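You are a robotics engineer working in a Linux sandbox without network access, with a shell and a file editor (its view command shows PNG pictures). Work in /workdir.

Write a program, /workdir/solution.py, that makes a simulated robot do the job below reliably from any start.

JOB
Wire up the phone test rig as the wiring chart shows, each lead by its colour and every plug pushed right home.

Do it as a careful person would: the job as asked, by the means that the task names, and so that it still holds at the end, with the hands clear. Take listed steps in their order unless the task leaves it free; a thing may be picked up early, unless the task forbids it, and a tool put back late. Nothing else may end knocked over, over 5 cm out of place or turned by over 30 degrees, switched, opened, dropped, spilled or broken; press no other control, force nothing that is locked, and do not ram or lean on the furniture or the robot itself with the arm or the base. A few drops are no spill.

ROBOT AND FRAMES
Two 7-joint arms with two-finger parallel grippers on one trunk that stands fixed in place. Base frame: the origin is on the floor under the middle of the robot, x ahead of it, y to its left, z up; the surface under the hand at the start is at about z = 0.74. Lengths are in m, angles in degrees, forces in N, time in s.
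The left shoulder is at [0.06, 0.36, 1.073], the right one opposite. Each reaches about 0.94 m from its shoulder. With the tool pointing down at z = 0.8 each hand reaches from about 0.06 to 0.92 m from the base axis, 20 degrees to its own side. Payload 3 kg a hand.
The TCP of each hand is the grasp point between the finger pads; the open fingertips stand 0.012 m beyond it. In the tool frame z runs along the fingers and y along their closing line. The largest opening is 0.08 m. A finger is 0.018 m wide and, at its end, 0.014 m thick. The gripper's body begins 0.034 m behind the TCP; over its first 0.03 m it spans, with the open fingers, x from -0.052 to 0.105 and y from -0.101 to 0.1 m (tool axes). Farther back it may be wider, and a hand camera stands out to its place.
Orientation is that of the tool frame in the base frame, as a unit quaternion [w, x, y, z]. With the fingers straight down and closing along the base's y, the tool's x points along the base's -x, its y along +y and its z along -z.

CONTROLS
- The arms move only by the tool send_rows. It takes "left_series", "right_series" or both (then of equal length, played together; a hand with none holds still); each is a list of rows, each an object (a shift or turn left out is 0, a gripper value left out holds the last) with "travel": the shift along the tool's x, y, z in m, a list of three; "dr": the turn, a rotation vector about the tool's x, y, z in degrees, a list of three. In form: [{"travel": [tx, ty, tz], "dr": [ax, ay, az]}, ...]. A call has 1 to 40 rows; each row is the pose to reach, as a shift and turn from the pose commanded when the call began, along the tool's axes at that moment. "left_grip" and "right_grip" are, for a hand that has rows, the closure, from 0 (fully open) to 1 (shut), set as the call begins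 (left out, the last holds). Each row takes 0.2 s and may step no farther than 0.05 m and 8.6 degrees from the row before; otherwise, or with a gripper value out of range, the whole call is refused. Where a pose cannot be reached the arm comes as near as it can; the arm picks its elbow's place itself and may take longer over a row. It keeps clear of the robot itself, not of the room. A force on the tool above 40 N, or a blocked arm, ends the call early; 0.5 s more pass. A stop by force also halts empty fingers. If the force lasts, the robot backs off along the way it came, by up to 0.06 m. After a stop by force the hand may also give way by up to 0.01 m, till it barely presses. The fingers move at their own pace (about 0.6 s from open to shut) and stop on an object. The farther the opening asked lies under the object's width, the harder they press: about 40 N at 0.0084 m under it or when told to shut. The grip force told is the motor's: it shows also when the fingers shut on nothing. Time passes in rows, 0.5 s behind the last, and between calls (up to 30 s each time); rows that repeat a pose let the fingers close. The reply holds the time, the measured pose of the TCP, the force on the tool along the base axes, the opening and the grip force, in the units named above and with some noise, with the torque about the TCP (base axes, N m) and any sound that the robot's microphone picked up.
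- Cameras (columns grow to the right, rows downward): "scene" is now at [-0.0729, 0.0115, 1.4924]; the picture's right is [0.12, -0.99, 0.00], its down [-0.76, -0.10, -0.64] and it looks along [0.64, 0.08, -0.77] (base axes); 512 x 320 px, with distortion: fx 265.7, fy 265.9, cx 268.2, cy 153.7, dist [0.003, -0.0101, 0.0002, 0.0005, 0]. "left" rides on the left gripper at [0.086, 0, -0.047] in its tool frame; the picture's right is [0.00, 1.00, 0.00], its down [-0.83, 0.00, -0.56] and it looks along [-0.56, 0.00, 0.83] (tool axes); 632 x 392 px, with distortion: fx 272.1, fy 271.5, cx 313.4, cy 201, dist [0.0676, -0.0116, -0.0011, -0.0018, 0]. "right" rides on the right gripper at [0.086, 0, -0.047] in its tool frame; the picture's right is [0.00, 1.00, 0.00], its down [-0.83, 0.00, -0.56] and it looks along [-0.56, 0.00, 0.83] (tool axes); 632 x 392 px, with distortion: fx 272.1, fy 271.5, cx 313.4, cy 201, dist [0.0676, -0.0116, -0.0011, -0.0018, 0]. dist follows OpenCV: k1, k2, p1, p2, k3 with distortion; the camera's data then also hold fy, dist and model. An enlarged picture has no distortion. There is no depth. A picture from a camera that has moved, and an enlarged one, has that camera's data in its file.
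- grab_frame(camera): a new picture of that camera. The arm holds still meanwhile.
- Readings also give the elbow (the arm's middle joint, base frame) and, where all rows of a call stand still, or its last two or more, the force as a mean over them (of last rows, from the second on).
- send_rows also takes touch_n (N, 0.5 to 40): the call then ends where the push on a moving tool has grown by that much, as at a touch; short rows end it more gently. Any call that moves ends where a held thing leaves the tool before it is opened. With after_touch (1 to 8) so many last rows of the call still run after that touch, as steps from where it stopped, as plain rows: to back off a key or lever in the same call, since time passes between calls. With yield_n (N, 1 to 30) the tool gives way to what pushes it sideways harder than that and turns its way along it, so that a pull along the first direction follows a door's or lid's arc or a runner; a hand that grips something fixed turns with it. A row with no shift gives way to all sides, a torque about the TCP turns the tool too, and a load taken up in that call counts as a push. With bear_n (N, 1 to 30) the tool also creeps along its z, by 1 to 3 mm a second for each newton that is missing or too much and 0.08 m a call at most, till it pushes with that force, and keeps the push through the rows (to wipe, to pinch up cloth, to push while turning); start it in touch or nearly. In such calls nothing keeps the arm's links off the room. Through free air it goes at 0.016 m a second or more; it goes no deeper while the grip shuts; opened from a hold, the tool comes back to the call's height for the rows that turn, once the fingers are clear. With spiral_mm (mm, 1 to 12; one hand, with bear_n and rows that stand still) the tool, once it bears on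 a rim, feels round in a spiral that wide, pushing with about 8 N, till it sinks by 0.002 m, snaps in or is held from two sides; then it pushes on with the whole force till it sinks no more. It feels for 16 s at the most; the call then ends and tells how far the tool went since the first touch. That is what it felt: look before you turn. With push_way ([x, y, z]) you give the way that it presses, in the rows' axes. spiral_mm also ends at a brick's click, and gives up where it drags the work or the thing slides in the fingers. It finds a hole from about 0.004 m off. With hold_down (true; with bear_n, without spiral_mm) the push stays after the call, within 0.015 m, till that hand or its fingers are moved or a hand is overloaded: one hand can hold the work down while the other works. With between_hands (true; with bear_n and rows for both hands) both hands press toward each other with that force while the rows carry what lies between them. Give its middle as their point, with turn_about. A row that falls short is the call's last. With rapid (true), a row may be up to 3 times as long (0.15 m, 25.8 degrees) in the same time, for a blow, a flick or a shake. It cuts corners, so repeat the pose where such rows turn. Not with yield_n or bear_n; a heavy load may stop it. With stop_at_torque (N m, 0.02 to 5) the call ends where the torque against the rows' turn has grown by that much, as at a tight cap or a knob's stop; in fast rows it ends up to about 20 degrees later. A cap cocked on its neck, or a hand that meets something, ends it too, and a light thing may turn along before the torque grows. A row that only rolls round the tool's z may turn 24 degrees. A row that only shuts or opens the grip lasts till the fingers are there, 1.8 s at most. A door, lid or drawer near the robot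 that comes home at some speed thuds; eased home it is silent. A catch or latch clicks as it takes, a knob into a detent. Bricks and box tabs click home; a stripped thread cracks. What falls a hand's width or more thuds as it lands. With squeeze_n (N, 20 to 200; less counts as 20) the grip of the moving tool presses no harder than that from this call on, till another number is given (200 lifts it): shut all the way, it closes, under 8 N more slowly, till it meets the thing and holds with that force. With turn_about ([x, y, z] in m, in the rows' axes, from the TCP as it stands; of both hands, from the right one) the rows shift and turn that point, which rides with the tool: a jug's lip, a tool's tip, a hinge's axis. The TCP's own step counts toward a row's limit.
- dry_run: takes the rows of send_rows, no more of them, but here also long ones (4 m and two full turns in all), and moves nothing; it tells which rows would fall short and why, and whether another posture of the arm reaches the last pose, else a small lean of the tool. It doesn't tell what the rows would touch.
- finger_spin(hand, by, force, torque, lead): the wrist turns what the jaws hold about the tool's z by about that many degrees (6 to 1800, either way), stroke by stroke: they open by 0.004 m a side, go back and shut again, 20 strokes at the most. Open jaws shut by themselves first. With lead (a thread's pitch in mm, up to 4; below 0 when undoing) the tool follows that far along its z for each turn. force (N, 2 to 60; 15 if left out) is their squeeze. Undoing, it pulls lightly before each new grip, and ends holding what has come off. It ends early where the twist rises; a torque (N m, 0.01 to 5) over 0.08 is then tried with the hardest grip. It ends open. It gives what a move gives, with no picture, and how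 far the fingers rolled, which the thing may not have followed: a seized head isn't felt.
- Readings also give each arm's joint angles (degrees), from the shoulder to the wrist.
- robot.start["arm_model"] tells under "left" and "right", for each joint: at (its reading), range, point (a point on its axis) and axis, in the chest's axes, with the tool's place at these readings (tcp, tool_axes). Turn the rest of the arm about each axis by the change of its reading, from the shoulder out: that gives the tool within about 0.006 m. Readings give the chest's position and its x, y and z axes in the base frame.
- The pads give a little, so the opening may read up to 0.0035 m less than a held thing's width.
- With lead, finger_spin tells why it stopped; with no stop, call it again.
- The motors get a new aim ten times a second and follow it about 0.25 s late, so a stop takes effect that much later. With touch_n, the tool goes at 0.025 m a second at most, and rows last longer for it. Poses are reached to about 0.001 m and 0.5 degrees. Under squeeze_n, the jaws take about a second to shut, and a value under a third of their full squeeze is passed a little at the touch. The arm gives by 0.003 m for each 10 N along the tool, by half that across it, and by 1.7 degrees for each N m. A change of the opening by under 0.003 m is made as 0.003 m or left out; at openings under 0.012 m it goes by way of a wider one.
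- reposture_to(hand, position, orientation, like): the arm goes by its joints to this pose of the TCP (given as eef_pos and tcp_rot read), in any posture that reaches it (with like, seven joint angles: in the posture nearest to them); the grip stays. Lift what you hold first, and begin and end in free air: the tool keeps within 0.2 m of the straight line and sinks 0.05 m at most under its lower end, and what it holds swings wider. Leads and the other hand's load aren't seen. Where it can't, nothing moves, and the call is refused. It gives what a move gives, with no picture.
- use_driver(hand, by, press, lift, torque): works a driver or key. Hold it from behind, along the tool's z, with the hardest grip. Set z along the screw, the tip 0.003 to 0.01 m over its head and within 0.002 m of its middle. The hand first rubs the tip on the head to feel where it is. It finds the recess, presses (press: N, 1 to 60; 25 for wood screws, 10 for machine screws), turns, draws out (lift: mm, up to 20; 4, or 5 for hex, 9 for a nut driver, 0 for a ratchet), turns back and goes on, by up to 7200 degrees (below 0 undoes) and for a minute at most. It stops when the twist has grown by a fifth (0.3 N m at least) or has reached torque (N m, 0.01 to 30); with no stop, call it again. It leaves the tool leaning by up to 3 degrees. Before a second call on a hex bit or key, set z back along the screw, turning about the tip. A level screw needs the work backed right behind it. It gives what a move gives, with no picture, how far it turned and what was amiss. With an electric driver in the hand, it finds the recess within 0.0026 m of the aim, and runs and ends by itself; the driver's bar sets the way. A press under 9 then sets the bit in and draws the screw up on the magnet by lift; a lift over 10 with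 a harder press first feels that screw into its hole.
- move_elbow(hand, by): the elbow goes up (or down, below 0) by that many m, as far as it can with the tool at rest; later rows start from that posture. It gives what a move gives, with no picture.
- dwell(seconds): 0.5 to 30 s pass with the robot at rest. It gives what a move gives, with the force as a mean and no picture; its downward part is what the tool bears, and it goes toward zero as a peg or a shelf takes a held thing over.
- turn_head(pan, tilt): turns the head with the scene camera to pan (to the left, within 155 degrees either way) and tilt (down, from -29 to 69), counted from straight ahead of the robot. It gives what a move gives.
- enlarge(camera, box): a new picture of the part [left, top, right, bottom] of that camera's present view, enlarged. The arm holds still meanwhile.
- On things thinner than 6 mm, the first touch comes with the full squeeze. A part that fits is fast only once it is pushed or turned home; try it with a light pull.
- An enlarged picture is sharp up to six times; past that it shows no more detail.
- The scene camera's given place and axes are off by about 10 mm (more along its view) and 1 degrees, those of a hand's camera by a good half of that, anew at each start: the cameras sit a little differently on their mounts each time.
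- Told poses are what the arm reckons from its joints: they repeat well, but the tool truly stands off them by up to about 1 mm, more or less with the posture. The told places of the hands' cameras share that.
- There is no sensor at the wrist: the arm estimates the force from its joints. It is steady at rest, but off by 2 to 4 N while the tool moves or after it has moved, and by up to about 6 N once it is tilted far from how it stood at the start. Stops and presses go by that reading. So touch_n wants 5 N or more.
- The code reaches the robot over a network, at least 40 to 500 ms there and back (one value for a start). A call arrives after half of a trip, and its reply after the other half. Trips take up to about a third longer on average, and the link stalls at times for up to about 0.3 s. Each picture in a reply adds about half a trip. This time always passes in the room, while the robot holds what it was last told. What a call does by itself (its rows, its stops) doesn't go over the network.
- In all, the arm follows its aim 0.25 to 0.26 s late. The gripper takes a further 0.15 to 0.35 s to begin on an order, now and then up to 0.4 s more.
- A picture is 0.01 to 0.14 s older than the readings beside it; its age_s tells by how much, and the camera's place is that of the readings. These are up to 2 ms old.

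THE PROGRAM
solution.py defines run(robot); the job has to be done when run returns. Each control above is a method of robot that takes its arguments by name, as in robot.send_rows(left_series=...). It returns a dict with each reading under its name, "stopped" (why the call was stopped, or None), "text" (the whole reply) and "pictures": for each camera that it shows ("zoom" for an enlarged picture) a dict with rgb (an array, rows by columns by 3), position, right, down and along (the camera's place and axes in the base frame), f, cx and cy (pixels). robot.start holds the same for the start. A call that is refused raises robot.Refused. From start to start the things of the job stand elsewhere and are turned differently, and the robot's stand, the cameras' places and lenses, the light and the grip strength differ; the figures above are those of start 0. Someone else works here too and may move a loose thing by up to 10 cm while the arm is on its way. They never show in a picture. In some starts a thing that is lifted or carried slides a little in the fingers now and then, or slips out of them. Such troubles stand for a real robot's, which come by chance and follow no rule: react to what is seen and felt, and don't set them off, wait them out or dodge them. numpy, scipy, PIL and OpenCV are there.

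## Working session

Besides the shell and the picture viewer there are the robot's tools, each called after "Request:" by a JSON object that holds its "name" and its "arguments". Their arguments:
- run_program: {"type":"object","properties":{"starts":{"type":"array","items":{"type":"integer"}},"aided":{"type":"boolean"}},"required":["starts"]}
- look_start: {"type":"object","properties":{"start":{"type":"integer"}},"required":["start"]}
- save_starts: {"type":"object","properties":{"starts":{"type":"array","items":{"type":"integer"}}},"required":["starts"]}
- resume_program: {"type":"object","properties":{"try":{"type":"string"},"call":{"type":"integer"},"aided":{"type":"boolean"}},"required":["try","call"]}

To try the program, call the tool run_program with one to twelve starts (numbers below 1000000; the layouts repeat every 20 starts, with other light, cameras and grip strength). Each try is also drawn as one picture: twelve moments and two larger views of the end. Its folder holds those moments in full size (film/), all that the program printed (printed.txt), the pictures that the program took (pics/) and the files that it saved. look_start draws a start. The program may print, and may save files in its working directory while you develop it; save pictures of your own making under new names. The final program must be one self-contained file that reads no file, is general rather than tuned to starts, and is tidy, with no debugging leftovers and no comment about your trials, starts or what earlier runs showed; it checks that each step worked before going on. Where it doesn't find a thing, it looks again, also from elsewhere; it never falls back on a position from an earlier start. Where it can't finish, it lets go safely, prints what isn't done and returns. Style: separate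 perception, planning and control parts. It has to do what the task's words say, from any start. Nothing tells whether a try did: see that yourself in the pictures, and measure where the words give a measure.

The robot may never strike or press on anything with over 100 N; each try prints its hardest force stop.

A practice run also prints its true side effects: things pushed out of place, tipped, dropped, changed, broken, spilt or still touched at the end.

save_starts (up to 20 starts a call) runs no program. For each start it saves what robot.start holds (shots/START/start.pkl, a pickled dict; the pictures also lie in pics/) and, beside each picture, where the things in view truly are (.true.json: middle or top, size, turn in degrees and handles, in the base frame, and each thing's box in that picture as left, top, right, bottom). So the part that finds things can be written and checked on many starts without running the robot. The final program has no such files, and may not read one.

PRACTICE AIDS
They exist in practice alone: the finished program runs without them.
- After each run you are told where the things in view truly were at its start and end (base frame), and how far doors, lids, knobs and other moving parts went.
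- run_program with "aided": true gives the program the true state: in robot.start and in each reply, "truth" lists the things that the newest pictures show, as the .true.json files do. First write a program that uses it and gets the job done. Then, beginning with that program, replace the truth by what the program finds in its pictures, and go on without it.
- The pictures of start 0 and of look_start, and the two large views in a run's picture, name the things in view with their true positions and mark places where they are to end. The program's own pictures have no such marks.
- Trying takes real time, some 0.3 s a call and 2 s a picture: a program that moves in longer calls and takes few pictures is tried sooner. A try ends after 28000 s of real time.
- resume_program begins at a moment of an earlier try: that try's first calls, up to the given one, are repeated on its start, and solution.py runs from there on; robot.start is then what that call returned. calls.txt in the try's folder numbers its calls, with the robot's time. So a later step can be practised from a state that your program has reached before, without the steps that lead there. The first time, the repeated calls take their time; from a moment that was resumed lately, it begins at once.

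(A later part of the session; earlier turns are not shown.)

```bash
cd /workdir && cat src/00_head.py src/10_geometry.py src/20_rig.py src/25_chart.py
```

```text
"""Wires up the phone test rig as its wiring chart shows.

The program reads the chart, calibrates each hand's camera on the rig's sockets, and then plugs in one
end of a lead after the other: find it, take it, measure it in the fingers, aim it, push it home.
"""
from collections import namedtuple

import cv2
import numpy as np
from scipy import ndimage
from scipy.optimize import least_squares, linear_sum_assignment
from scipy.spatial.transform import Rotation

# ======================================================================
# The shapes of the things
# ======================================================================

TABLE_Z = 0.74
SOCKET_HEIGHT = 0.0355
METER_HEIGHT = 0.078

# The sockets from left to right, as on the chart; the offset is along the row from the meter's middle.
Socket = namedtuple("Socket", "name kind offset hand")
SOCKETS = [
    Socket("blue phone", "phone", 0.2982, "left"),
    Socket("supply USB", "usb", 0.2176, "left"),
    Socket("supply OUT+", "banana", 0.1658, "left"),
    Socket("supply OUT-", "banana", 0.124, "left"),
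    Socket("meter IN+", "banana", 0.0603, "left"),
    Socket("meter IN-", "banana", 0.0223, "left"),
    Socket("meter USB A", "usb", -0.020, "right"),
    Socket("meter USB B", "usb", -0.060, "right"),
    Socket("red phone", "phone", -0.1488, "right"),
    Socket("red phone jack", "audio", -0.1756, "right"),
    Socket("speaker AUX", "audio", -0.2405, "right"),
    Socket("speaker DC", "power", -0.2825, "right"),
]

# The lines drawn round a socket: (radius,) or (half width, half height).
SOCKET_OUTLINES = {
    "phone": [(0.0053, 0.0023)],
    "usb": [(0.0072, 0.00335)],
    "banana": [(0.0029,), (0.008,)],
    "audio": [(0.0025,)],
    "power": [(0.0035,)],
}

# The devices: right side and left side from the meter's middle, and height.
DEVICES = [(0.256, 0.338, 0.046), (0.098, 0.245, 0.099), (-0.085, 0.080, 0.080),
           (-0.190, -0.107, 0.045), (-0.304, -0.215, 0.106)]

# A plug's body, and the length of the metal tip before it. A plug's place is the middle of its body's front.
Shape = namedtuple("Shape", "length width height tip")
SHAPES = {
    "phone": Shape(0.0258, 0.0129, 0.008, 0.0067),
    "usb": Shape(0.0277, 0.0159, 0.009, 0.0092),
    "banana": Shape(0.030, 0.0108, 0.0108, 0.015),
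    "audio": Shape(0.028, 0.0108, 0.0108, 0.014),
    "power": Shape(0.027, 0.0108, 0.0108, 0.0095),
}
BOOT_LENGTH = 0.009
CABLE_WIDTH, CABLE_LENGTH = 0.004, 0.35

# How far the body of a round plug sinks into its socket's face when it is home.
SUNK = {"banana": 0.0007, "audio": 0.0002, "power": 0.0003}

# The slope at which a cable comes down from its socket.
CABLE_DROOP = 0.2

# The leads' colours as log(red / green), log(blue / green); white and black have no tint.
TINTS = {"blue": (-0.34, 0.40), "red": (1.0, -0.08), "yellow": (0.2, -1.2), "green": (-0.7, -0.62)}
COLOURS = [*TINTS, "white", "black"]
MAT_TINT = (-0.03, 0.05)


# ======================================================================
# Geometry
# ======================================================================

TOOL_DOWN = np.diag([-1.0, 1.0, -1.0])
EX, EY, EZ = np.eye(3)


class Pose(namedtuple("Pose", "position rotation")):
    """A frame in the room."""

    def place(self, points):
        return self.position + np.asarray(points) @ self.rotation.T

    def local(self, points):
        return (np.asarray(points) - self.position) @ self.rotation

    def shifted(self, shift):
        return Pose(self.position + shift, self.rotation)

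    def turn_to(self, other):
        """The rotation vector to the other pose, in this one's axes and in degrees."""
        return Rotation.from_matrix(self.rotation.T @ other.rotation).as_rotvec(degrees=True)

    def path_to(self, goals, step=0.045, angle=8.0):
        """Poses in even steps from this one, by way of the goals, to the last of them."""
        path = []
        for start, goal in zip([self, *goals], goals):
            shift, twist = goal.position - start.position, start.turn_to(goal)
            count = max(1, int(np.ceil(max(np.linalg.norm(shift) / step, np.linalg.norm(twist) / angle))))
            path += [Pose(start.position + part * shift, start.rotation @ turn(np.radians(part * twist)))
                     for part in np.arange(1, count + 1) / count]
        return path


def attitude(yaw=0.0, lean=0.0):
    """Tool frame with the fingers down, leaning ahead by `lean` towards the heading `yaw`."""
    return Rotation.from_euler("ZY", [yaw, -lean], degrees=True).as_matrix() @ TOOL_DOWN


def heading(yaw):
    return np.stack([np.cos(np.radians(yaw)), np.sin(np.radians(yaw)), 0.0 * yaw], -1)


def yaw_of(way):
    return np.degrees(np.arctan2(way[1], way[0]))


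def turn(vector):
    return Rotation.from_rotvec(vector).as_matrix()


def unit(v):
    return v / (np.linalg.norm(v, axis=-1, keepdims=True) + 1e-12)


def wrap(angle):
    return (angle + 180.0) % 360.0 - 180.0


class View:
    """A picture with its camera, corrected by `mount` (shift and turn in the camera's axes)."""

    def __init__(self, picture, mount=None):
        self.picture = picture
        self.rgb = picture["rgb"]
        self.size = np.array(self.rgb.shape[1::-1])
        self.axes = np.array([picture["right"], picture["down"], picture["along"]], float).T
        self.position = np.array(picture["position"], float)
        if mount is not None:
            self.position = self.position + self.axes @ mount[:3]
            self.axes = self.axes @ turn(mount[3:])
        self.focal = np.array([picture["f"], picture.get("fy", picture["f"])], float)
        self.centre = np.array([picture["cx"], picture["cy"]], float)
        self.dist = np.array(picture.get("dist", np.zeros(5)), float)
        self.hidden = np.zeros(self.rgb.shape[:2], np.uint8)

    def hide(self, *solids):
        """Leaves out what these convex things, given by their corners, cover."""
        for corners in solids:
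            cv2.fillConvexPoly(self.hidden, cv2.convexHull(np.rint(self.project(corners)).astype(np.int32)), 1)
        return self

    def project(self, points):
        local = (np.asarray(points) - self.position) @ self.axes
        depth = np.maximum(local[..., 2], 1e-3)
        x, y = local[..., 0] / depth, local[..., 1] / depth
        if self.dist.any():
            k1, k2, p1, p2, k3 = self.dist
            r2 = np.minimum(x * x + y * y, 3.0)
            radial = 1 + r2 * (k1 + r2 * (k2 + r2 * k3))
            x, y = (x * radial + 2 * p1 * x * y + p2 * (r2 + 2 * x * x),
                    y * radial + p1 * (r2 + 2 * y * y) + 2 * p2 * x * y)
        return np.stack([x, y], -1) * self.focal + self.centre

    def shows(self, points, margin=0):
        pixels = self.project(points)
        inside = ((pixels >= margin) & (pixels <= self.size - 1 - margin)).all(-1)
        column, row = np.moveaxis(np.clip(pixels, 0, self.size - 1).astype(int), -1, 0)
        return inside & (self.hidden[row, column] == 0)

    def sample(self, points):
        """The picture's colours at a two-dimensional grid of points in the room."""
        pixels = self.project(points).astype(np.float32)
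        return cv2.remap(self.rgb, pixels[..., 0], pixels[..., 1], cv2.INTER_CUBIC, borderMode=cv2.BORDER_REPLICATE)

    def box_round(self, point, zoom):
        half = self.size / zoom / 2
        middle = np.clip(self.project(point), half, self.size - half)
        return [int(round(v)) for v in (*(middle - half), *(middle + half))]


def grid(origin, down, right, rows, columns):
    """Points of a plane, `origin` in the middle, for View.sample."""
    i, j = np.mgrid[-rows:rows + 1, -columns:columns + 1]
    return origin + i[..., None] * down + j[..., None] * right


def box_points(low, high, spacing=1.0):
    """Points on the faces of a box, no farther apart than `spacing`."""
    axes = [np.linspace(a, b, int(np.ceil(abs(b - a) / spacing)) + 1) for a, b in zip(low, high)]
    points = np.stack(np.meshgrid(*axes), -1).reshape(-1, 3)
    return points[(np.isclose(points, low) | np.isclose(points, high)).any(1)]


def finger_boxes(opening, margin=0.0):
    """Opposite corners of the two fingers' ends, in the tool's axes."""
    return [((-0.009 - margin, side * (opening / 2 - margin), -0.034),
             (0.009 + margin, side * (opening / 2 + 0.014 + margin), 0.011 + margin)) for side in (1, -1)]


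# ======================================================================
# Perception: the rig and its sockets
# ======================================================================

def find_meter(view):
    """Rough middle of the meter's socket row from its orange lid, or None."""
    step = 0.002
    points = grid(np.array([0.70, 0.0, TABLE_Z + METER_HEIGHT]), -step * EX, -step * EY, 150, 300)
    hsv = cv2.cvtColor(view.sample(points), cv2.COLOR_RGB2HSV)
    orange = (hsv[..., 0] > 6) & (hsv[..., 0] < 19) & (hsv[..., 1] > 170) & (hsv[..., 2] > 80)
    mask = (orange & view.shows(points)).astype(np.uint8)
    for operation in (cv2.MORPH_CLOSE, cv2.MORPH_OPEN):
        mask = cv2.morphologyEx(mask, operation, np.ones((7, 7)))
    count, labels, stats, _ = cv2.connectedComponentsWithStats(mask)
    for k in sorted(range(1, count), key=lambda k: -stats[k, 4]):
        if 0.14 < stats[k, 2] * step < 0.21 and 0.06 < stats[k, 3] * step < 0.13:
            lid = points[labels == k]
            middle = (lid.min(0) + lid.max(0)) / 2
            return np.array([middle[0] - 0.045, middle[1], TABLE_Z + SOCKET_HEIGHT])
    return None


def line_strength(rgb, step):
    """Stands out where a thin, light grey line is drawn on a dark or coloured face."""
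    grey = np.log(rgb.min(2).astype(np.float32) + 25)
    return cv2.GaussianBlur(grey, (0, 0), 0.0002 / step) - cv2.GaussianBlur(grey, (0, 0), 0.0009 / step)


def socket_template(kind, step, blur):
    shapes = SOCKET_OUTLINES[kind]
    rows, columns = (int((shapes[-1][k] + 0.0015) / step) for k in (-1, 0))
    z, y = np.mgrid[-rows:rows + 1, -columns:columns + 1] * step
    drawn = np.zeros(z.shape, np.float32)
    for shape in shapes:
        off = np.hypot(y, z) - shape[0] if len(shape) == 1 else np.maximum(abs(y) - shape[0], abs(z) - shape[1])
        drawn += np.exp(-0.5 * (off / blur) ** 2)
    return drawn - cv2.GaussianBlur(drawn, (0, 0), 0.0009 / step, borderType=cv2.BORDER_CONSTANT)


def best_match(scores):
    """Row and column of the highest score, from the middle and to part of a pixel, and that score."""
    i, j = np.unravel_index(np.argmax(scores), scores.shape)
    if not (0 < i < scores.shape[0] - 1 and 0 < j < scores.shape[1] - 1):
        return 0.0, 0.0, 0.0

    def vertex(a, b, c):
        return 0.5 * (a - c) / (a - 2 * b + c - 1e-9)

    return (i + vertex(*scores[i - 1:i + 2, j]) - scores.shape[0] // 2,
            j + vertex(*scores[i, j - 1:j + 2]) - scores.shape[1] // 2, float(scores[i, j]))


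def socket_scores(view, place, kind, reach, step, blur):
    """How well the socket's outline matches at each shift within `reach` of `place`."""
    template = socket_template(kind, step, blur)
    extra = int(reach / step)
    points = grid(place, -step * EZ, -step * EY, template.shape[0] // 2 + extra, template.shape[1] // 2 + extra)
    lines = line_strength(view.sample(points), step) * view.shows(points)
    scores = cv2.matchTemplate(lines.astype(np.float32) + 1e-4 * np.cos(np.arange(lines.shape[1], dtype=np.float32)),
                               template, cv2.TM_CCOEFF_NORMED)
    return np.nan_to_num(scores)


def find_socket(view, place, kind, reach=0.0025, whole=True):
    """Where the socket shows on the face through `place`, whole or at least in part, or None."""
    step = 0.00015
    i, j, score = best_match(socket_scores(view, place, kind, reach, step, 0.0004))
    found = place - step * (i * EZ + j * EY)
    if not whole:
        DEBUG("socket", score=score, shift=(found - place) * 1000)
        return found if score > 0.35 else None
    wide, high = SOCKET_OUTLINES[kind][-1][0], SOCKET_OUTLINES[kind][-1][-1]
    corners = grid(found, (high + 0.001) * EZ, (wide + 0.001) * EY, 1, 1)
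    return found if score > 0.55 and view.shows(corners).all() else None


def find_socket_row(view, middle, reach):
    """Where the middle of the meter's socket row seems to be in this view, or None."""
    step, best, found = 0.0004, 2.0, None
    for dx in np.arange(-reach, reach, 0.003):
        total = 0.0
        for socket in SOCKETS:
            place = middle + [dx, socket.offset, 0]
            if view.shows(place, -30):
                scores = socket_scores(view, place, socket.kind, reach, step, 0.0006)
                total = total + cv2.GaussianBlur(cv2.dilate(np.maximum(scores, 0), np.ones((5, 5))), (0, 0), 1.0)
        if np.ndim(total):
            i, j, score = best_match(total)
            if score > best:
                best, found = score, middle + [dx, -j * step, -i * step]
    return found


def adjust_bundle(pictures, sightings, places):
    """Camera mount and place of the row of sockets that agree best with the sightings (picture, socket, pixel)."""
    which, socket, pixels = (np.array(column) for column in zip(*sightings))

    def unpack(v):
        return v[:6], places + v[6:9] + np.cross(v[9:], places - places.mean(0))

    def misfit(v):
        mount, moved = unpack(v)
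        seen = np.array([View(p, mount).project(moved) for p in pictures])[which, socket]
        return np.r_[(seen - pixels).ravel() / 0.3, v[:3] / 0.008, v[3:6] / 0.015, v[9:] / [0.002, 0.002, 0.005]]

    start = least_squares(misfit, np.zeros(12), x_scale=0.001, max_nfev=10).x
    fit = least_squares(misfit, start, loss="cauchy", f_scale=2.0, x_scale=0.001, max_nfev=20)
    errors = np.linalg.norm(fit.fun[:pixels.size].reshape(-1, 2), axis=1) * 0.3
    return (*unpack(fit.x), errors)


def calibrate(pictures, middle):
    """From one hand's pictures of the sockets: its camera's mount and the sockets' places, or None."""
    offsets = np.array([[0, socket.offset, 0] for socket in SOCKETS])
    guesses, reach = [], 0.05
    for picture in pictures:
        row = find_socket_row(View(picture), middle, reach)
        guesses.append(None if row is None else row + offsets)
        if row is not None:
            middle, reach = row, 0.024
    mount, places = None, middle + offsets
    for _ in range(2):
        sightings = []
        for n, (picture, guess) in enumerate(zip(pictures, guesses)):
            view = View(picture, mount)
            for k, socket in enumerate(SOCKETS):
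                if guess is not None and view.shows(guess[k]):
                    found = find_socket(view, guess[k], socket.kind)
                    if found is not None:
                        sightings.append((n, k, view.project(found)))
        if len({s[0] for s in sightings}) < 4:
            return None
        mount, places, errors = adjust_bundle(pictures, sightings, places.mean(0) + offsets - offsets.mean(0))
        guesses = [places] * len(pictures)
    DEBUG("cal", mount=mount, n=len(errors), med=np.median(errors), worst=errors.max(), ends=places[[0, 5, 11]].ravel())
    return (mount, places) if (errors < 1.0).sum() >= 16 and np.median(errors) < 0.6 else None


# ======================================================================
# Perception: the wiring chart
# ======================================================================

CHART_UP = np.array([np.sin(np.radians(22)), 0.0, np.cos(np.radians(22))])


def chart_place(meter):
    """About where the chart's drawing stands behind the rig."""
    return np.array([meter[0] + 0.28, meter[1], TABLE_Z + 0.16])


def largest_blob(mask):
    """Middle column, lowest row, width and height of the largest solid patch, or None."""
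    solid = cv2.morphologyEx(cv2.morphologyEx(mask.astype(np.uint8), cv2.MORPH_CLOSE, np.ones((7, 3))),
                             cv2.MORPH_OPEN, np.ones((13, 25)))
    count, labels, stats, _ = cv2.connectedComponentsWithStats(solid)
    if count < 2:
        return None
    best = 1 + stats[1:, 4].argmax()
    top, width, height = stats[best, 1:4]
    foot = np.nonzero(labels[top + height - 13:top + height] == best)[1]
    return np.array([foot.mean(), top + height, width, height])


def read_chart(view, meter):
    """The colour of the wire that the chart draws to each socket, or None where it can't be read."""
    step = 0.001
    points = grid(chart_place(meter), -step * CHART_UP, -step * EY, 170, 340)
    rgb = view.sample(points)
    tint = tint_of(rgb)
    paper = lightness_of(rgb) > np.percentile(lightness_of(rgb), 85)
    tint -= np.median(tint[paper], 0)
    above_rig = view.shows(points)
    above_rig[250:] = False
    blue, red = (largest_blob((likeness(tint, colour) > 0.55) & above_rig) for colour in ("blue", "red"))
    if blue is None or red is None or not 4.5 < (red[0] - blue[0]) / blue[2] < 6.5:
        return None

    # The drawing is to scale: the two phones' boxes stand over their sockets.
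    along = (red[:2] - blue[:2]) / (SOCKETS[0].offset - SOCKETS[8].offset)
    down = np.array([-along[1], along[0]])
    shares = []
    for socket in SOCKETS:
        wire = grid(blue[:2] + (SOCKETS[0].offset - socket.offset) * along + 0.025 * down, 0.002 * down, 0.001 * along, 6, 9)
        across = cv2.remap(rgb, *np.moveaxis(wire.astype(np.float32), -1, 0), cv2.INTER_LINEAR).mean(0)
        across = ndimage.uniform_filter1d(across, 4, axis=0)
        wire_tint = tint_of(across) - np.median(tint_of(rgb)[paper], 0)
        share = {colour: min(likeness(wire_tint, colour).max(), 1.0) for colour in TINTS}
        darkness = np.log((across.max() + 8) / (across.max(1).min() + 8))
        plain = 1 - max(share.values()) / 0.7
        share["black"], share["white"] = min(darkness, plain), min(1.2 - darkness, plain)
        shares.append([share[colour] for colour in COLOURS])

    # Each lead has two ends.
    ends = np.repeat(shares, 2, axis=1)
    sockets, picks = linear_sum_assignment(-ends)
    DEBUG("chart", least=ends[sockets, picks].min(), margin=np.diff(np.sort(shares, 1)[:, -2:]).min())
    return [COLOURS[pick // 2] for pick in picks] if ends[sockets, picks].min() > 0.25 else None
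```

```bash
cd /workdir && cat src/30_leads.py src/35_posture.py
```

```text
# ======================================================================
# Perception: the leads and their plugs
# ======================================================================

Plug = namedtuple("Plug", "colour kind front yaw score")
TRACE_STEP = 0.004


def tint_of(rgb):
    logs = np.log(rgb.astype(np.float32) + 8)
    return logs[..., [0, 2]] - logs[..., 1:2]


def lightness_of(rgb):
    return np.log(rgb.astype(np.float32).mean(-1) + 8)


def likeness(tint, colour):
    """About 1 for the lead's own tint, 0 for grey, and less for other tints."""
    own = np.array(TINTS[colour], np.float32)
    return (tint @ own - 1.2 * abs(tint @ np.float32([own[1], -own[0]]))) / (own @ own)


def disc(radius):
    return cv2.getStructuringElement(cv2.MORPH_ELLIPSE, (2 * radius + 1, 2 * radius + 1))


class TableMap:
    """The table before the rig as seen from above, in cells of 1 mm, with a share of each lead's colour per cell."""

    STEP, DEPTH, HALF_WIDTH, HEIGHT = 0.001, 0.34, 0.33, TABLE_Z + 0.005

    def __init__(self, view, meter, closeups=()):
        rows, columns = int(self.DEPTH / 2 / self.STEP), int(self.HALF_WIDTH / self.STEP)
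        middle = np.array([meter[0] + 0.004 - self.DEPTH / 2, view.position[1], self.HEIGHT])
        self.points = grid(middle, -self.STEP * EX, -self.STEP * EY, rows, columns)
        self.camera, self.rgb, self.seen = view.position, view.sample(self.points), view.shows(self.points)
        for closeup in closeups:
            shown = closeup.shows(self.points, 2) & self.seen
            if shown.any():
                sharp = closeup.sample(self.points)[shown] + 1.0
                self.rgb[shown] = np.clip(sharp * np.median(self.rgb[shown] / sharp, 0), 0, 255)
        before, beside = meter[0] - self.points[..., 0], abs(self.points[..., 1] - meter[1])
        mat = self.seen & (before > 0.03) & (before < 0.25) & (beside < 0.28)
        tint = tint_of(self.rgb)
        tint -= np.median(tint[mat], 0) - np.float32(MAT_TINT)
        self.bulky = self._dark_patches(tint, mat, (before > 0.008) & (before < 0.265) & (beside > 0.36))
        self.shares = self._colour_shares(tint)
        self.busy, self.on_bench = np.max(list(self.shares.values()), 0) > 0.6, beside < 0.46

    def _dark_patches(self, tint, mat, beside_rig):
        """Boxes on the table round the large black things that stand beside the rig."""
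        bright = self.rgb.max(2)
        plain = np.linalg.norm(cv2.blur(tint, (5, 5)), axis=-1) < 0.17
        dark = (bright < 0.52 * np.median(bright[mat])) & plain & self.seen & beside_rig
        labels, _ = ndimage.label(cv2.morphologyEx(dark.astype(np.uint8), cv2.MORPH_OPEN, np.ones((19, 19))))
        patches = [self.points[window][labels[window] == n] for n, window in enumerate(ndimage.find_objects(labels), 1)]
        return [(patch.min(0), patch.max(0)) for patch in patches if len(patch) > 1000]

    def _colour_shares(self, tint):
        raw = {colour: likeness(tint, colour) for colour in TINTS}
        grey = cv2.cvtColor(self.rgb, cv2.COLOR_RGB2GRAY)
        ground = cv2.medianBlur(grey, 41) + 8.0
        coloured = 2 * np.maximum(np.linalg.norm(tint, axis=-1) - 0.2, 0)
        without_glints = cv2.morphologyEx(self.rgb.max(2), cv2.MORPH_OPEN, disc(3))
        without_lines = cv2.morphologyEx(grey, cv2.MORPH_OPEN, disc(1))
        raw["white"] = np.log((without_lines + 8.0) / ground) / 0.35 - coloured
        raw["black"] = np.log(ground / (without_glints + 8.0)) / 0.65 - coloured
        return {colour: (np.clip(1.5 * share - 0.25, 0, 1) * self.seen).astype(np.float32)
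                for colour, share in raw.items()}

    def cells(self, points):
        """Row and column of points in the room."""
        return (self.points[0, 0, :2] - np.asarray(points)[..., :2]) / self.STEP

    def read(self, layer, points):
        return ndimage.map_coordinates(layer, np.moveaxis(self.cells(points), -1, 0), order=1)

    def find_plugs(self, colour, kind):
        """What may be plugs of this colour and kind, the likeliest first."""
        shape, share = SHAPES[kind], self.shares[colour]
        thick = cv2.GaussianBlur(share, (0, 0), 0.004 / self.STEP)
        labels, _ = ndimage.label((thick > 0.45) & self.on_bench)
        template, plugs = plug_template(shape, self.STEP), []
        for number, window in enumerate(ndimage.find_objects(labels), 1):
            blob = self.points[window][labels[window] == number]
            if not 25 < len(blob) < 2500:
                continue
            reach = int(np.ptp(blob[:, :2], axis=0).max() / 2 / self.STEP) + 3
            for yaw in range(-180, 180, 6):
                ahead, left = heading(yaw), heading(yaw + 90)
                patch = grid(blob.mean(0), -self.STEP * ahead, -self.STEP * left,
                             template.shape[0] // 2 + reach, template.shape[1] // 2 + reach)
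                scores = cv2.matchTemplate(self.read(share, patch), template, cv2.TM_CCORR)
                i, j, score = best_match(scores)
                front = blob.mean(0) + (shape.length / 2 - i * self.STEP) * ahead - j * self.STEP * left
                plugs.append(Plug(colour, kind, np.r_[front[:2], TABLE_Z + shape.height / 2], float(yaw), score))
        return [self._weigh_cable(plug) for plug in distinct([plug for plug in plugs if plug.score > 0.4])]

    def _weigh_cable(self, plug):
        """A find is turned round where its cable leaves the other end, and counts for less where it has none."""
        turned = plug._replace(front=plug.front - SHAPES[plug.kind].length * heading(plug.yaw), yaw=wrap(plug.yaw + 180))
        behind, before = (min(len(self.trace_cable(way, 0.06)) / 12, 1.0) for way in (plug, turned))
        plug, cable = (turned, before) if before > behind + 0.3 else (plug, behind)
        return plug._replace(score=plug.score * (0.6 + 0.4 * cable))

    def _at_height(self, points, heights):
        """The points at these heights that the camera sees in line with the given ones."""
        rays = np.asarray(points) - self.camera
        return self.camera + rays * ((heights - self.camera[2]) / rays[..., 2])[..., None]

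    def behind(self, points, width):
        """Which cells a band of this width along the points covers, as the camera sees it."""
        cells = np.rint(self.cells(self._at_height(points, self.HEIGHT))[:, ::-1]).astype(np.int32)
        return cv2.polylines(np.zeros(self.seen.shape, np.uint8), [cells], False, 1, round(width / self.STEP)) > 0

    def trace_cable(self, plug, length=0.14):
        """Points on the map along the plug's cable, from its boot on. It runs on in arcs, also under other cables."""
        boot = plug.front - (SHAPES[plug.kind].length + BOOT_LENGTH) * heading(plug.yaw)
        own = self.shares[plug.colour]
        likely = cv2.GaussianBlur(np.maximum(own, 0.25 * self.busy.astype(np.float32)), (0, 0), 0.8)
        kinks, bends = np.mgrid[-15:16:3, -6:6.1:0.75].reshape(2, -1, 1)
        yaws, weights = kinks + bends * np.arange(13), np.linspace(0.11, 0.044, 13)
        path, yaw, sure = [self._at_height(boot, self.HEIGHT)], plug.yaw + 180, 1
        while len(path) * TRACE_STEP < length and len(path) < sure + 15:
            arcs = path[-1] + np.cumsum(TRACE_STEP / 2 * heading(yaw + yaws), axis=1)
            scores = self.read(likely, arcs) @ weights
            best = np.argmax(scores - (0.004 * abs(kinks[:, 0]) + 0.012 * abs(bends[:, 0])) * scores.max())
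            if scores[best] < 0.1:
                break
            yaw += yaws[best, 2]
            path.append(arcs[best, 1])
            if self.read(own, arcs[best, :3]).mean() > 0.4:
                sure = len(path)
        return np.array(path[:sure])

    def hanging_cable(self, plug):
        """Points in the air along the cable of a plug that is in its socket."""
        path = self.trace_cable(plug)
        unseen = path[-1] - TRACE_STEP * np.arange(1, 16 - len(path))[:, None] * EX
        path = np.vstack([path, unseen])
        return self._at_height(path, plug.front[2] - CABLE_DROOP * TRACE_STEP * np.arange(len(path)))

    def loose_cable(self, plug, other=None):
        """Points along the cable of a loose plug. With another map, seen from aside, they have their true heights."""
        path = self.trace_cable(plug)
        if other is None:
            return path
        heights = TABLE_Z + np.arange(0, 0.05, 0.001)
        fits = [other.read(other.shares[plug.colour], other._at_height(self._at_height(path, height), self.HEIGHT))
                for height in heights]
        fits = ndimage.gaussian_filter(fits, (4, 1.5), mode="nearest") - 3 * heights[:, None]
        return self._at_height(path, heights[fits.argmax(0)])

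    def encloses(self, ends, plug):
        """Whether the plug lies inside the loop of the lead with these two ends."""
        loop = np.vstack([self.trace_cable(end, CABLE_LENGTH / 2) for end in ends])
        hull = cv2.convexHull(loop[:, :2].astype(np.float32))
        points = plug.front - np.array([[0.01], [0.03], [0.05]]) * heading(plug.yaw)
        return any(cv2.pointPolygonTest(hull, tuple(point[:2]), False) > 0 for point in points)

    def runs_under(self, plug, colour):
        """Whether the plug's cable passes under the lead of this colour where the two first meet."""
        path, other = ndimage.zoom(self.trace_cable(plug), (4, 1), order=1), self.shares[colour]
        meetings, _ = ndimage.label(self.read(cv2.dilate(other, disc(4)), path) > 0.5)
        covered = self.read(other - self.shares[plug.colour], path) > 0.4
        return (covered & (meetings == 1)).sum() > 2

    def far_end(self, plug, kind):
        """About where the plug at the other end of this one's cable is, with a score of 0, or None."""
        path = self.trace_cable(plug, CABLE_LENGTH + 0.04)
        if len(path) * TRACE_STEP < 0.25:
            return None
        boot, way = path[-10], unit(path[-10] - path[-14])
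        front = boot + (SHAPES[kind].length + BOOT_LENGTH) * way
        return Plug(plug.colour, kind, np.r_[front[:2], TABLE_Z + SHAPES[kind].height / 2], yaw_of(way), 0.0)


def plug_template(shape, step):
    """Weights, round the body's middle and with the tip up, that sum to 1 over a plug with its cable."""
    back, side = np.mgrid[-36:37, -14:15] * step
    side, half = abs(side), shape.length / 2
    body = (abs(back) < half) & (side < shape.width / 2)
    cable = (back >= half) & (back < half + 0.016) & (side < 0.0025)
    around = ~body & (abs(back) < half + 0.004) & (side < shape.width / 2 + 0.004) & ~((back > 0) & (side < 0.004))
    beside = (back > half + 0.002) & (back < half + 0.016) & (side > 0.005) & (side < 0.009)
    before = (back < -half - 0.003) & (back > -half - shape.tip - 0.008) & (side < 0.003)
    parts = ((body, 0.75), (cable, 0.25), (around, -0.6), (beside, -0.2), (before, -0.15))
    return sum(part * weight / part.sum() for part, weight in parts).astype(np.float32)


def middle_of(plug):
    return plug.front - SHAPES[plug.kind].length / 2 * heading(plug.yaw)


def overlaps(plug, other):
    gap = (middle_of(plug) - middle_of(other)) @ turn(np.radians(other.yaw) * EZ)
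    return abs(gap[0]) < 0.022 and abs(gap[1]) < 0.009


def distinct(plugs):
    """The best of each group of finds that lie in the same place."""
    kept = []
    for plug in sorted(plugs, key=lambda plug: -plug.score):
        if not any(overlaps(plug, other) for other in kept):
            kept.append(plug)
    return kept


def body_points(shape):
    """Points whose hull is the plug's body, in its own axes: x ahead, z up, the front at 0."""
    angles = np.radians(np.arange(0, 360, 10))
    ring, edge = np.c_[np.cos(angles), np.sin(angles)], 0.0015
    if shape.width == shape.height:
        radius = shape.width / 2
        sections = [(0.0, radius * ring), (0.0008 - shape.length, radius * ring), (-shape.length, (radius - 0.0008) * ring)]
    else:
        core = np.sign(ring + 1e-9) * [shape.width / 2 - edge, shape.height / 2 - edge]
        sections = [(x, core + edge * np.cos(angle) * ring) for angle in np.radians([0, 30, 60, 90])
                    for x in (edge * (np.sin(angle) - 1), edge * (1 - np.sin(angle)) - shape.length)]
    return np.vstack([np.c_[np.full(len(section), x), section] for x, section in sections])


def outline(view, points, count=90):
    """The silhouette of the points' hull, evenly spaced: mixing weights for the points, and outward normals."""
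    pixels = view.project(points)
    hull = cv2.convexHull(pixels.astype(np.float32), returnPoints=False).ravel()
    sides = pixels[np.roll(hull, -1)] - pixels[hull]
    lengths = np.linalg.norm(sides, axis=1) + 1e-9
    ends = np.cumsum(lengths)
    at = (np.arange(count) + 0.5) / count * ends[-1]
    side = np.searchsorted(ends, at)
    part = 1 - (ends[side] - at) / lengths[side]
    weights = np.zeros((count, len(points)))
    weights[np.arange(count), hull[side]] = 1 - part
    weights[np.arange(count), np.roll(hull, -1)[side]] = part
    normals = unit(sides[side] @ [[0, -1], [1, 0]])
    return weights, normals * np.sign((normals * (weights @ pixels - pixels.mean(0))).sum())


class OutlineFit:
    """Fits the silhouette of a plug's body to the edges of a picture."""

    def __init__(self, view, colour, points, dark_ground=False):
        self.view, self.points = view, points
        light = lightness_of(view.rgb)
        if colour in TINTS:
            own = np.array(TINTS[colour], np.float32)
            signed, either_way = tint_of(view.rgb) @ own / (own @ own) / 0.3, light / 1.2
        elif colour == "white":
            signed, either_way = light / 0.25, light / 1.2
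        else:
            signed, either_way = (0 * light, light / 0.2) if dark_ground else (-light / 0.3, light / 1.2)
        self.layers = cv2.GaussianBlur(np.dstack([signed, either_way]), (0, 0), 0.8)

    def _edges(self, pixels, normals, reach):
        """Edge strength from 0 to 1 along each normal, in steps of half a pixel."""
        along = np.arange(-2 * reach - 4, 2 * reach + 5) / 2
        at = (pixels[:, None] + normals[:, None] * along[:, None]).astype(np.float32)
        values = cv2.remap(self.layers, at[..., 0], at[..., 1], cv2.INTER_LINEAR, borderMode=cv2.BORDER_REPLICATE)
        fall = values[:, :-8] - values[:, 8:]
        strength = np.maximum(fall[..., 0], 0) + abs(fall[..., 1])
        peak = np.maximum(ndimage.maximum_filter1d(strength, 13, axis=1), 1.0)
        return strength / peak

    def run(self, place, start, spread, steps=11):
        """The values within `spread` of `start` for which `place(points, values)` fits best, and how well (0 to 1)."""
        values, spread, quality = np.array(start, float), np.array(spread, float), 0.0
        lattice = np.stack(np.meshgrid(*[np.linspace(-1, 1, steps)] * len(values)), -1).reshape(-1, len(values))
        for shrink in (1.0, 0.5, 0.25, 0.12, 0.05):
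            weights, normals = outline(self.view, place(self.points, values))
            rim = weights @ self.points
            pixels = self.view.project(place(rim, values))
            moves = np.array([((self.view.project(place(rim, values + 0.01 * shift)) - pixels) * normals).sum(1) * 100
                              for shift in np.diag(spread * shrink)])
            reach = int(abs(moves).sum(0).max()) + 2
            edges = self._edges(pixels, normals, reach)
            edges = ndimage.gaussian_filter1d(edges, max(1.0, 2 * np.abs(moves).max(0).mean() / steps), axis=1)
            index = np.rint(2 * (lattice @ moves + reach)).astype(int)
            scores = edges[np.arange(len(rim)), index].mean(1) - 0.004 * (lattice ** 2).sum(1)
            values += lattice[scores.argmax()] * spread * shrink
            quality = float(scores.max())
        return values, quality


def refit_plug(view, plug):
    """The level plug's place as this closer picture shows it, with the fit's quality as its score."""
    shape, middle = SHAPES[plug.kind], middle_of(plug)

    def place(points, values):
        return middle + [*values[:2], 0] + (points + shape.length / 2 * EX) @ turn(np.radians(values[2]) * EZ).T

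    fit = OutlineFit(view, plug.colour, body_points(shape))
    values, quality = fit.run(place, [0, 0, plug.yaw], [0.008, 0.008, 12], steps=27)
    return plug._replace(front=place(np.zeros(3), values), yaw=wrap(values[2]), score=quality)


def fit_as(view, plug, kind):
    """The plug on the table, taken to be of this kind."""
    return refit_plug(view, plug._replace(kind=kind, front=np.r_[plug.front[:2], TABLE_Z + SHAPES[kind].height / 2]))


def match_ends(finds, places):
    """Shares out a lead's plugs, each fitted once for each socket at these places. Yields a socket's index and its plug.

    The wider shape is favoured, as a narrower one also fits a part of it. Like plugs keep their order from left to right.
    """
    costs = [[5 * (fit.front[1] - place[1]) ** 2 - fit.score - 20 * SHAPES[fit.kind].width for fit, place in zip(fits, places)]
             for fits in finds]
    for find, socket in zip(*linear_sum_assignment(np.reshape(costs, (-1, len(places))))):
        if finds[find][socket].score > 0.5:
            yield socket, finds[find][socket]


def measure_seat(view, colour, kind, place):
    """How far the plug stands out of its socket, on its worse side where it sits askew, or None if it isn't there."""
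    fit, home = OutlineFit(view, colour, body_points(SHAPES[kind])), place + SUNK.get(kind, 0.0) * EX
    shift, quality = fit.run(lambda points, values: home + points + [*values, 0], [-0.004, 0], [0.006, 0.002], steps=29)
    DEBUG("seat", colour=colour, kind=kind, shift=shift * 1000, q=quality)
    if quality > 0.4:
        return -shift[0]
    shift, quality = fit.run(lambda points, values: home + points @ turn(values[2] * EZ).T + [*values[:2], 0],
                             [-0.002, 0, 0], [0.003, 0.002, 0.3], steps=21)
    DEBUG("skew", shift=shift * 1000, q=quality)
    return max(-shift[0], 0) + abs(shift[2]) * SHAPES[kind].width / 2 if quality > 0.6 else None


def out_of_line(outs):
    """Which of a row of sockets have plugs that stand out further than the rest. This shows a much finer gap."""
    row = {k: out for k, out in outs.items() if out is not None}
    return {k for k, out in row.items() if len(row) > 4 and out > np.median(list(row.values())) + 0.0005}


# How a plug sits in the fingers: its front in the tool's axes, and the tool's lean at which it is level.
Hold = namedtuple("Hold", "front lean")


def held_frame(tool, hold):
    return Pose(tool.place(hold.front), tool.rotation @ attitude(0, hold.lean).T)


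def measure_hold(view, tool, colour, kind, hold):
    """How the plug sits in the fingers, from its rear face and its top front edge, or None."""
    shape, frame = SHAPES[kind], held_frame(tool, hold)
    points, back = body_points(shape), shape.length * EX
    fit = OutlineFit(view, colour, points[points[:, 0] < 0.002 - shape.length], dark_ground=True)
    shift, quality = fit.run(lambda rim, values: frame.place(rim + values), np.zeros(3), [0.006, 0.002, 0.005], steps=25)

    # The face's size tells little about its distance, least where its bevel makes it look small; its direction counts.
    camera, rear = frame.local(view.position), shift - back
    slid = min(0.4 * shift[0], shift[0] / 2, shift[0] + 0.0015)
    rear = camera + (rear - camera) * (slid - back[0] - camera[0]) / (rear[0] - camera[0])
    rear_top = view.project(frame.place(fit.points + shift))

    up = unit(view.project(frame.place(0.001 * EZ)) - view.project(frame.position))
    colours = cv2.GaussianBlur(np.log(view.rgb.astype(np.float32) + 12), (0, 0), 1.0)
    own = np.median(np.log(view.sample(frame.place(0.8 * (fit.points + back) + shift - back)[None])[0] + 12.0), 0)
    pitches, rows = np.arange(-20, 12.1, 0.25), []
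    for pitch in pitches:
        front = frame.place(rear + (points[points[:, 0] > -0.002] + back) @ turn(-np.radians(pitch) * EY).T)
        weights, normals = outline(view, front)
        top = normals @ up > 0.75
        pixels, normals = view.project(weights[top] @ front), normals[top]
        inner, outer = (cv2.remap(colours, *(pixels + way * normals).T[:, None].astype(np.float32), cv2.INTER_LINEAR)[0]
                        for way in (-1.5, 1.5))
        lighter, tinted = (inner - own).mean(1), (inner - own).std(1)
        alike = (tinted < max(0.5 * own.std(), 0.1)) & (lighter > -0.5) & (colour != "black" or lighter < 0.5)
        edge = (np.tanh(np.linalg.norm(inner - outer, axis=1) / 0.5) * alike).mean()
        rows.append(((pixels @ up).max() - (rear_top @ up).max(), edge, 1 - alike.mean()))
    beyond, edges, foreign = np.transpose(rows)

    # Seen straight from behind, the front edge is hidden, and a faint match tells nothing. Up to that edge all has to
    # be of the plug's colour. A plug whose rear is high most likely points down.
    evidence = np.where((edges > 0.2) & (beyond > 5), edges, 0.0)
    gaps = np.cumsum(foreign * (beyond > 5) * np.gradient(beyond)) * (colour == "white")
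    expected = -np.degrees(max(rear[2] - 0.0015, 0) / shape.length)
    pitch = pitches[((evidence + 0.2) * np.exp(-(gaps / 12) ** 2 - 0.5 * ((pitches - expected) / 8) ** 2)).argmax()]
    DEBUG("hold", shift=shift * 1000, q=quality, up=rear[2] * 1000, pitch=pitch, edge=max(evidence))
    if quality < 0.4 + max(8 * rear[2], -20 * rear[2]):
        return None
    return Hold(tool.local(frame.place(rear + turn(-np.radians(pitch) * EY) @ back)), hold.lean - pitch)


# ======================================================================
# Planning: the arm's posture
# ======================================================================

class Kinematics:
    """Foresees how an arm's joints move as its tool follows a path."""

    def __init__(self, start, side):
        model = start["arm_model"][side]
        self.chest = Pose(np.array(start["chest position"]), np.array(start["chest axes"]).T)
        self.rest, self.limits = np.array(model["at"]), np.array(model["range"]).T
        self.points, self.axes = np.array(model["point"]), unit(np.array(model["axis"]))
        self.tool = Pose(np.array(model["tcp"]), Rotation.from_matrix(np.array(model["tool_axes"]).T).as_matrix())
        self.outward = 1 if side == "left" else -1

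    def forward(self, joints):
        """The tool's pose, how it moves with each joint, and the joints' places."""
        frame, points, axes = self.chest, [], []
        for point, axis, swing in zip(self.points, self.axes, turn(np.radians(joints - self.rest)[:, None] * self.axes)):
            points.append(frame.place(point))
            axes.append(frame.rotation @ axis)
            frame = Pose(frame.place(point - swing @ point), frame.rotation @ swing)
        tool = Pose(frame.place(self.tool.position), frame.rotation @ self.tool.rotation)
        return tool, np.c_[np.cross(axes, tool.position - points), axes].T, np.array(points)

    def swivel(self, points):
        """How far the elbow is swung outward from straight up, in degrees."""
        reach, upper_arm = unit(points[4] - points[0]), points[3] - points[0]
        up = unit(EZ - reach[2] * reach)
        return np.degrees(np.arctan2(self.outward * upper_arm @ np.cross(up, reach), upper_arm @ up))

    def follow(self, joints, path):
        """The joints at the path's end, and the least room, in degrees, that they have on the way."""
        room = np.inf
        for pose in path:
            for _ in range(2):
                tool, moves, points = self.forward(joints)
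                miss = np.r_[pose.position - tool.position, tool.rotation @ np.radians(tool.turn_to(pose))]
                joints = joints + np.degrees(moves.T @ np.linalg.solve(moves @ moves.T + 1e-4 * np.eye(6), miss))
            swivel, agility = self.swivel(points), np.linalg.svd(moves, compute_uv=False)[-1]
            room = min(room, *(joints - self.limits[0]), *(self.limits[1] - joints),
                       swivel + 60, 120 - swivel, 400 * (agility - 0.05))
        return joints, room

    def plain_posture(self, pose):
        """The joint angles with which the tool gets to the pose straight from where it started."""
        return self.follow(self.rest, self.forward(self.rest)[0].path_to([pose]))[0]

    def postures(self, joints):
        """Other joint angles for the same pose of the tool, with the elbow swung further and further either way."""
        pose, found = self.forward(joints)[0], []
        for way in (1, -1):
            swung, idle = self.plain_posture(pose), way * np.eye(7)[2]
            for _ in range(8):
                found.append(swung)
                for _ in range(3):
                    free = np.linalg.svd(self.forward(swung)[1])[2][-1]
                    idle = free * np.sign(free @ idle)
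                    swung, _ = self.follow(swung + 9 * idle, [pose])
        return found[1:]

    def best_posture(self, joints, goals):
        """The joint angles from which the tool best sets out for the goals, or None if they are out of reach."""
        path = self.forward(joints)[0].path_to(goals)
        best, most = joints, self.follow(joints, path)[1] + 5
        if most < 25:
            for other in self.postures(joints):
                room = self.follow(other, path)[1]
                if room > most:
                    best, most = other, room
        DEBUG("posture", room=int(most), same=best is joints)
        return best if most > 2 else None
```

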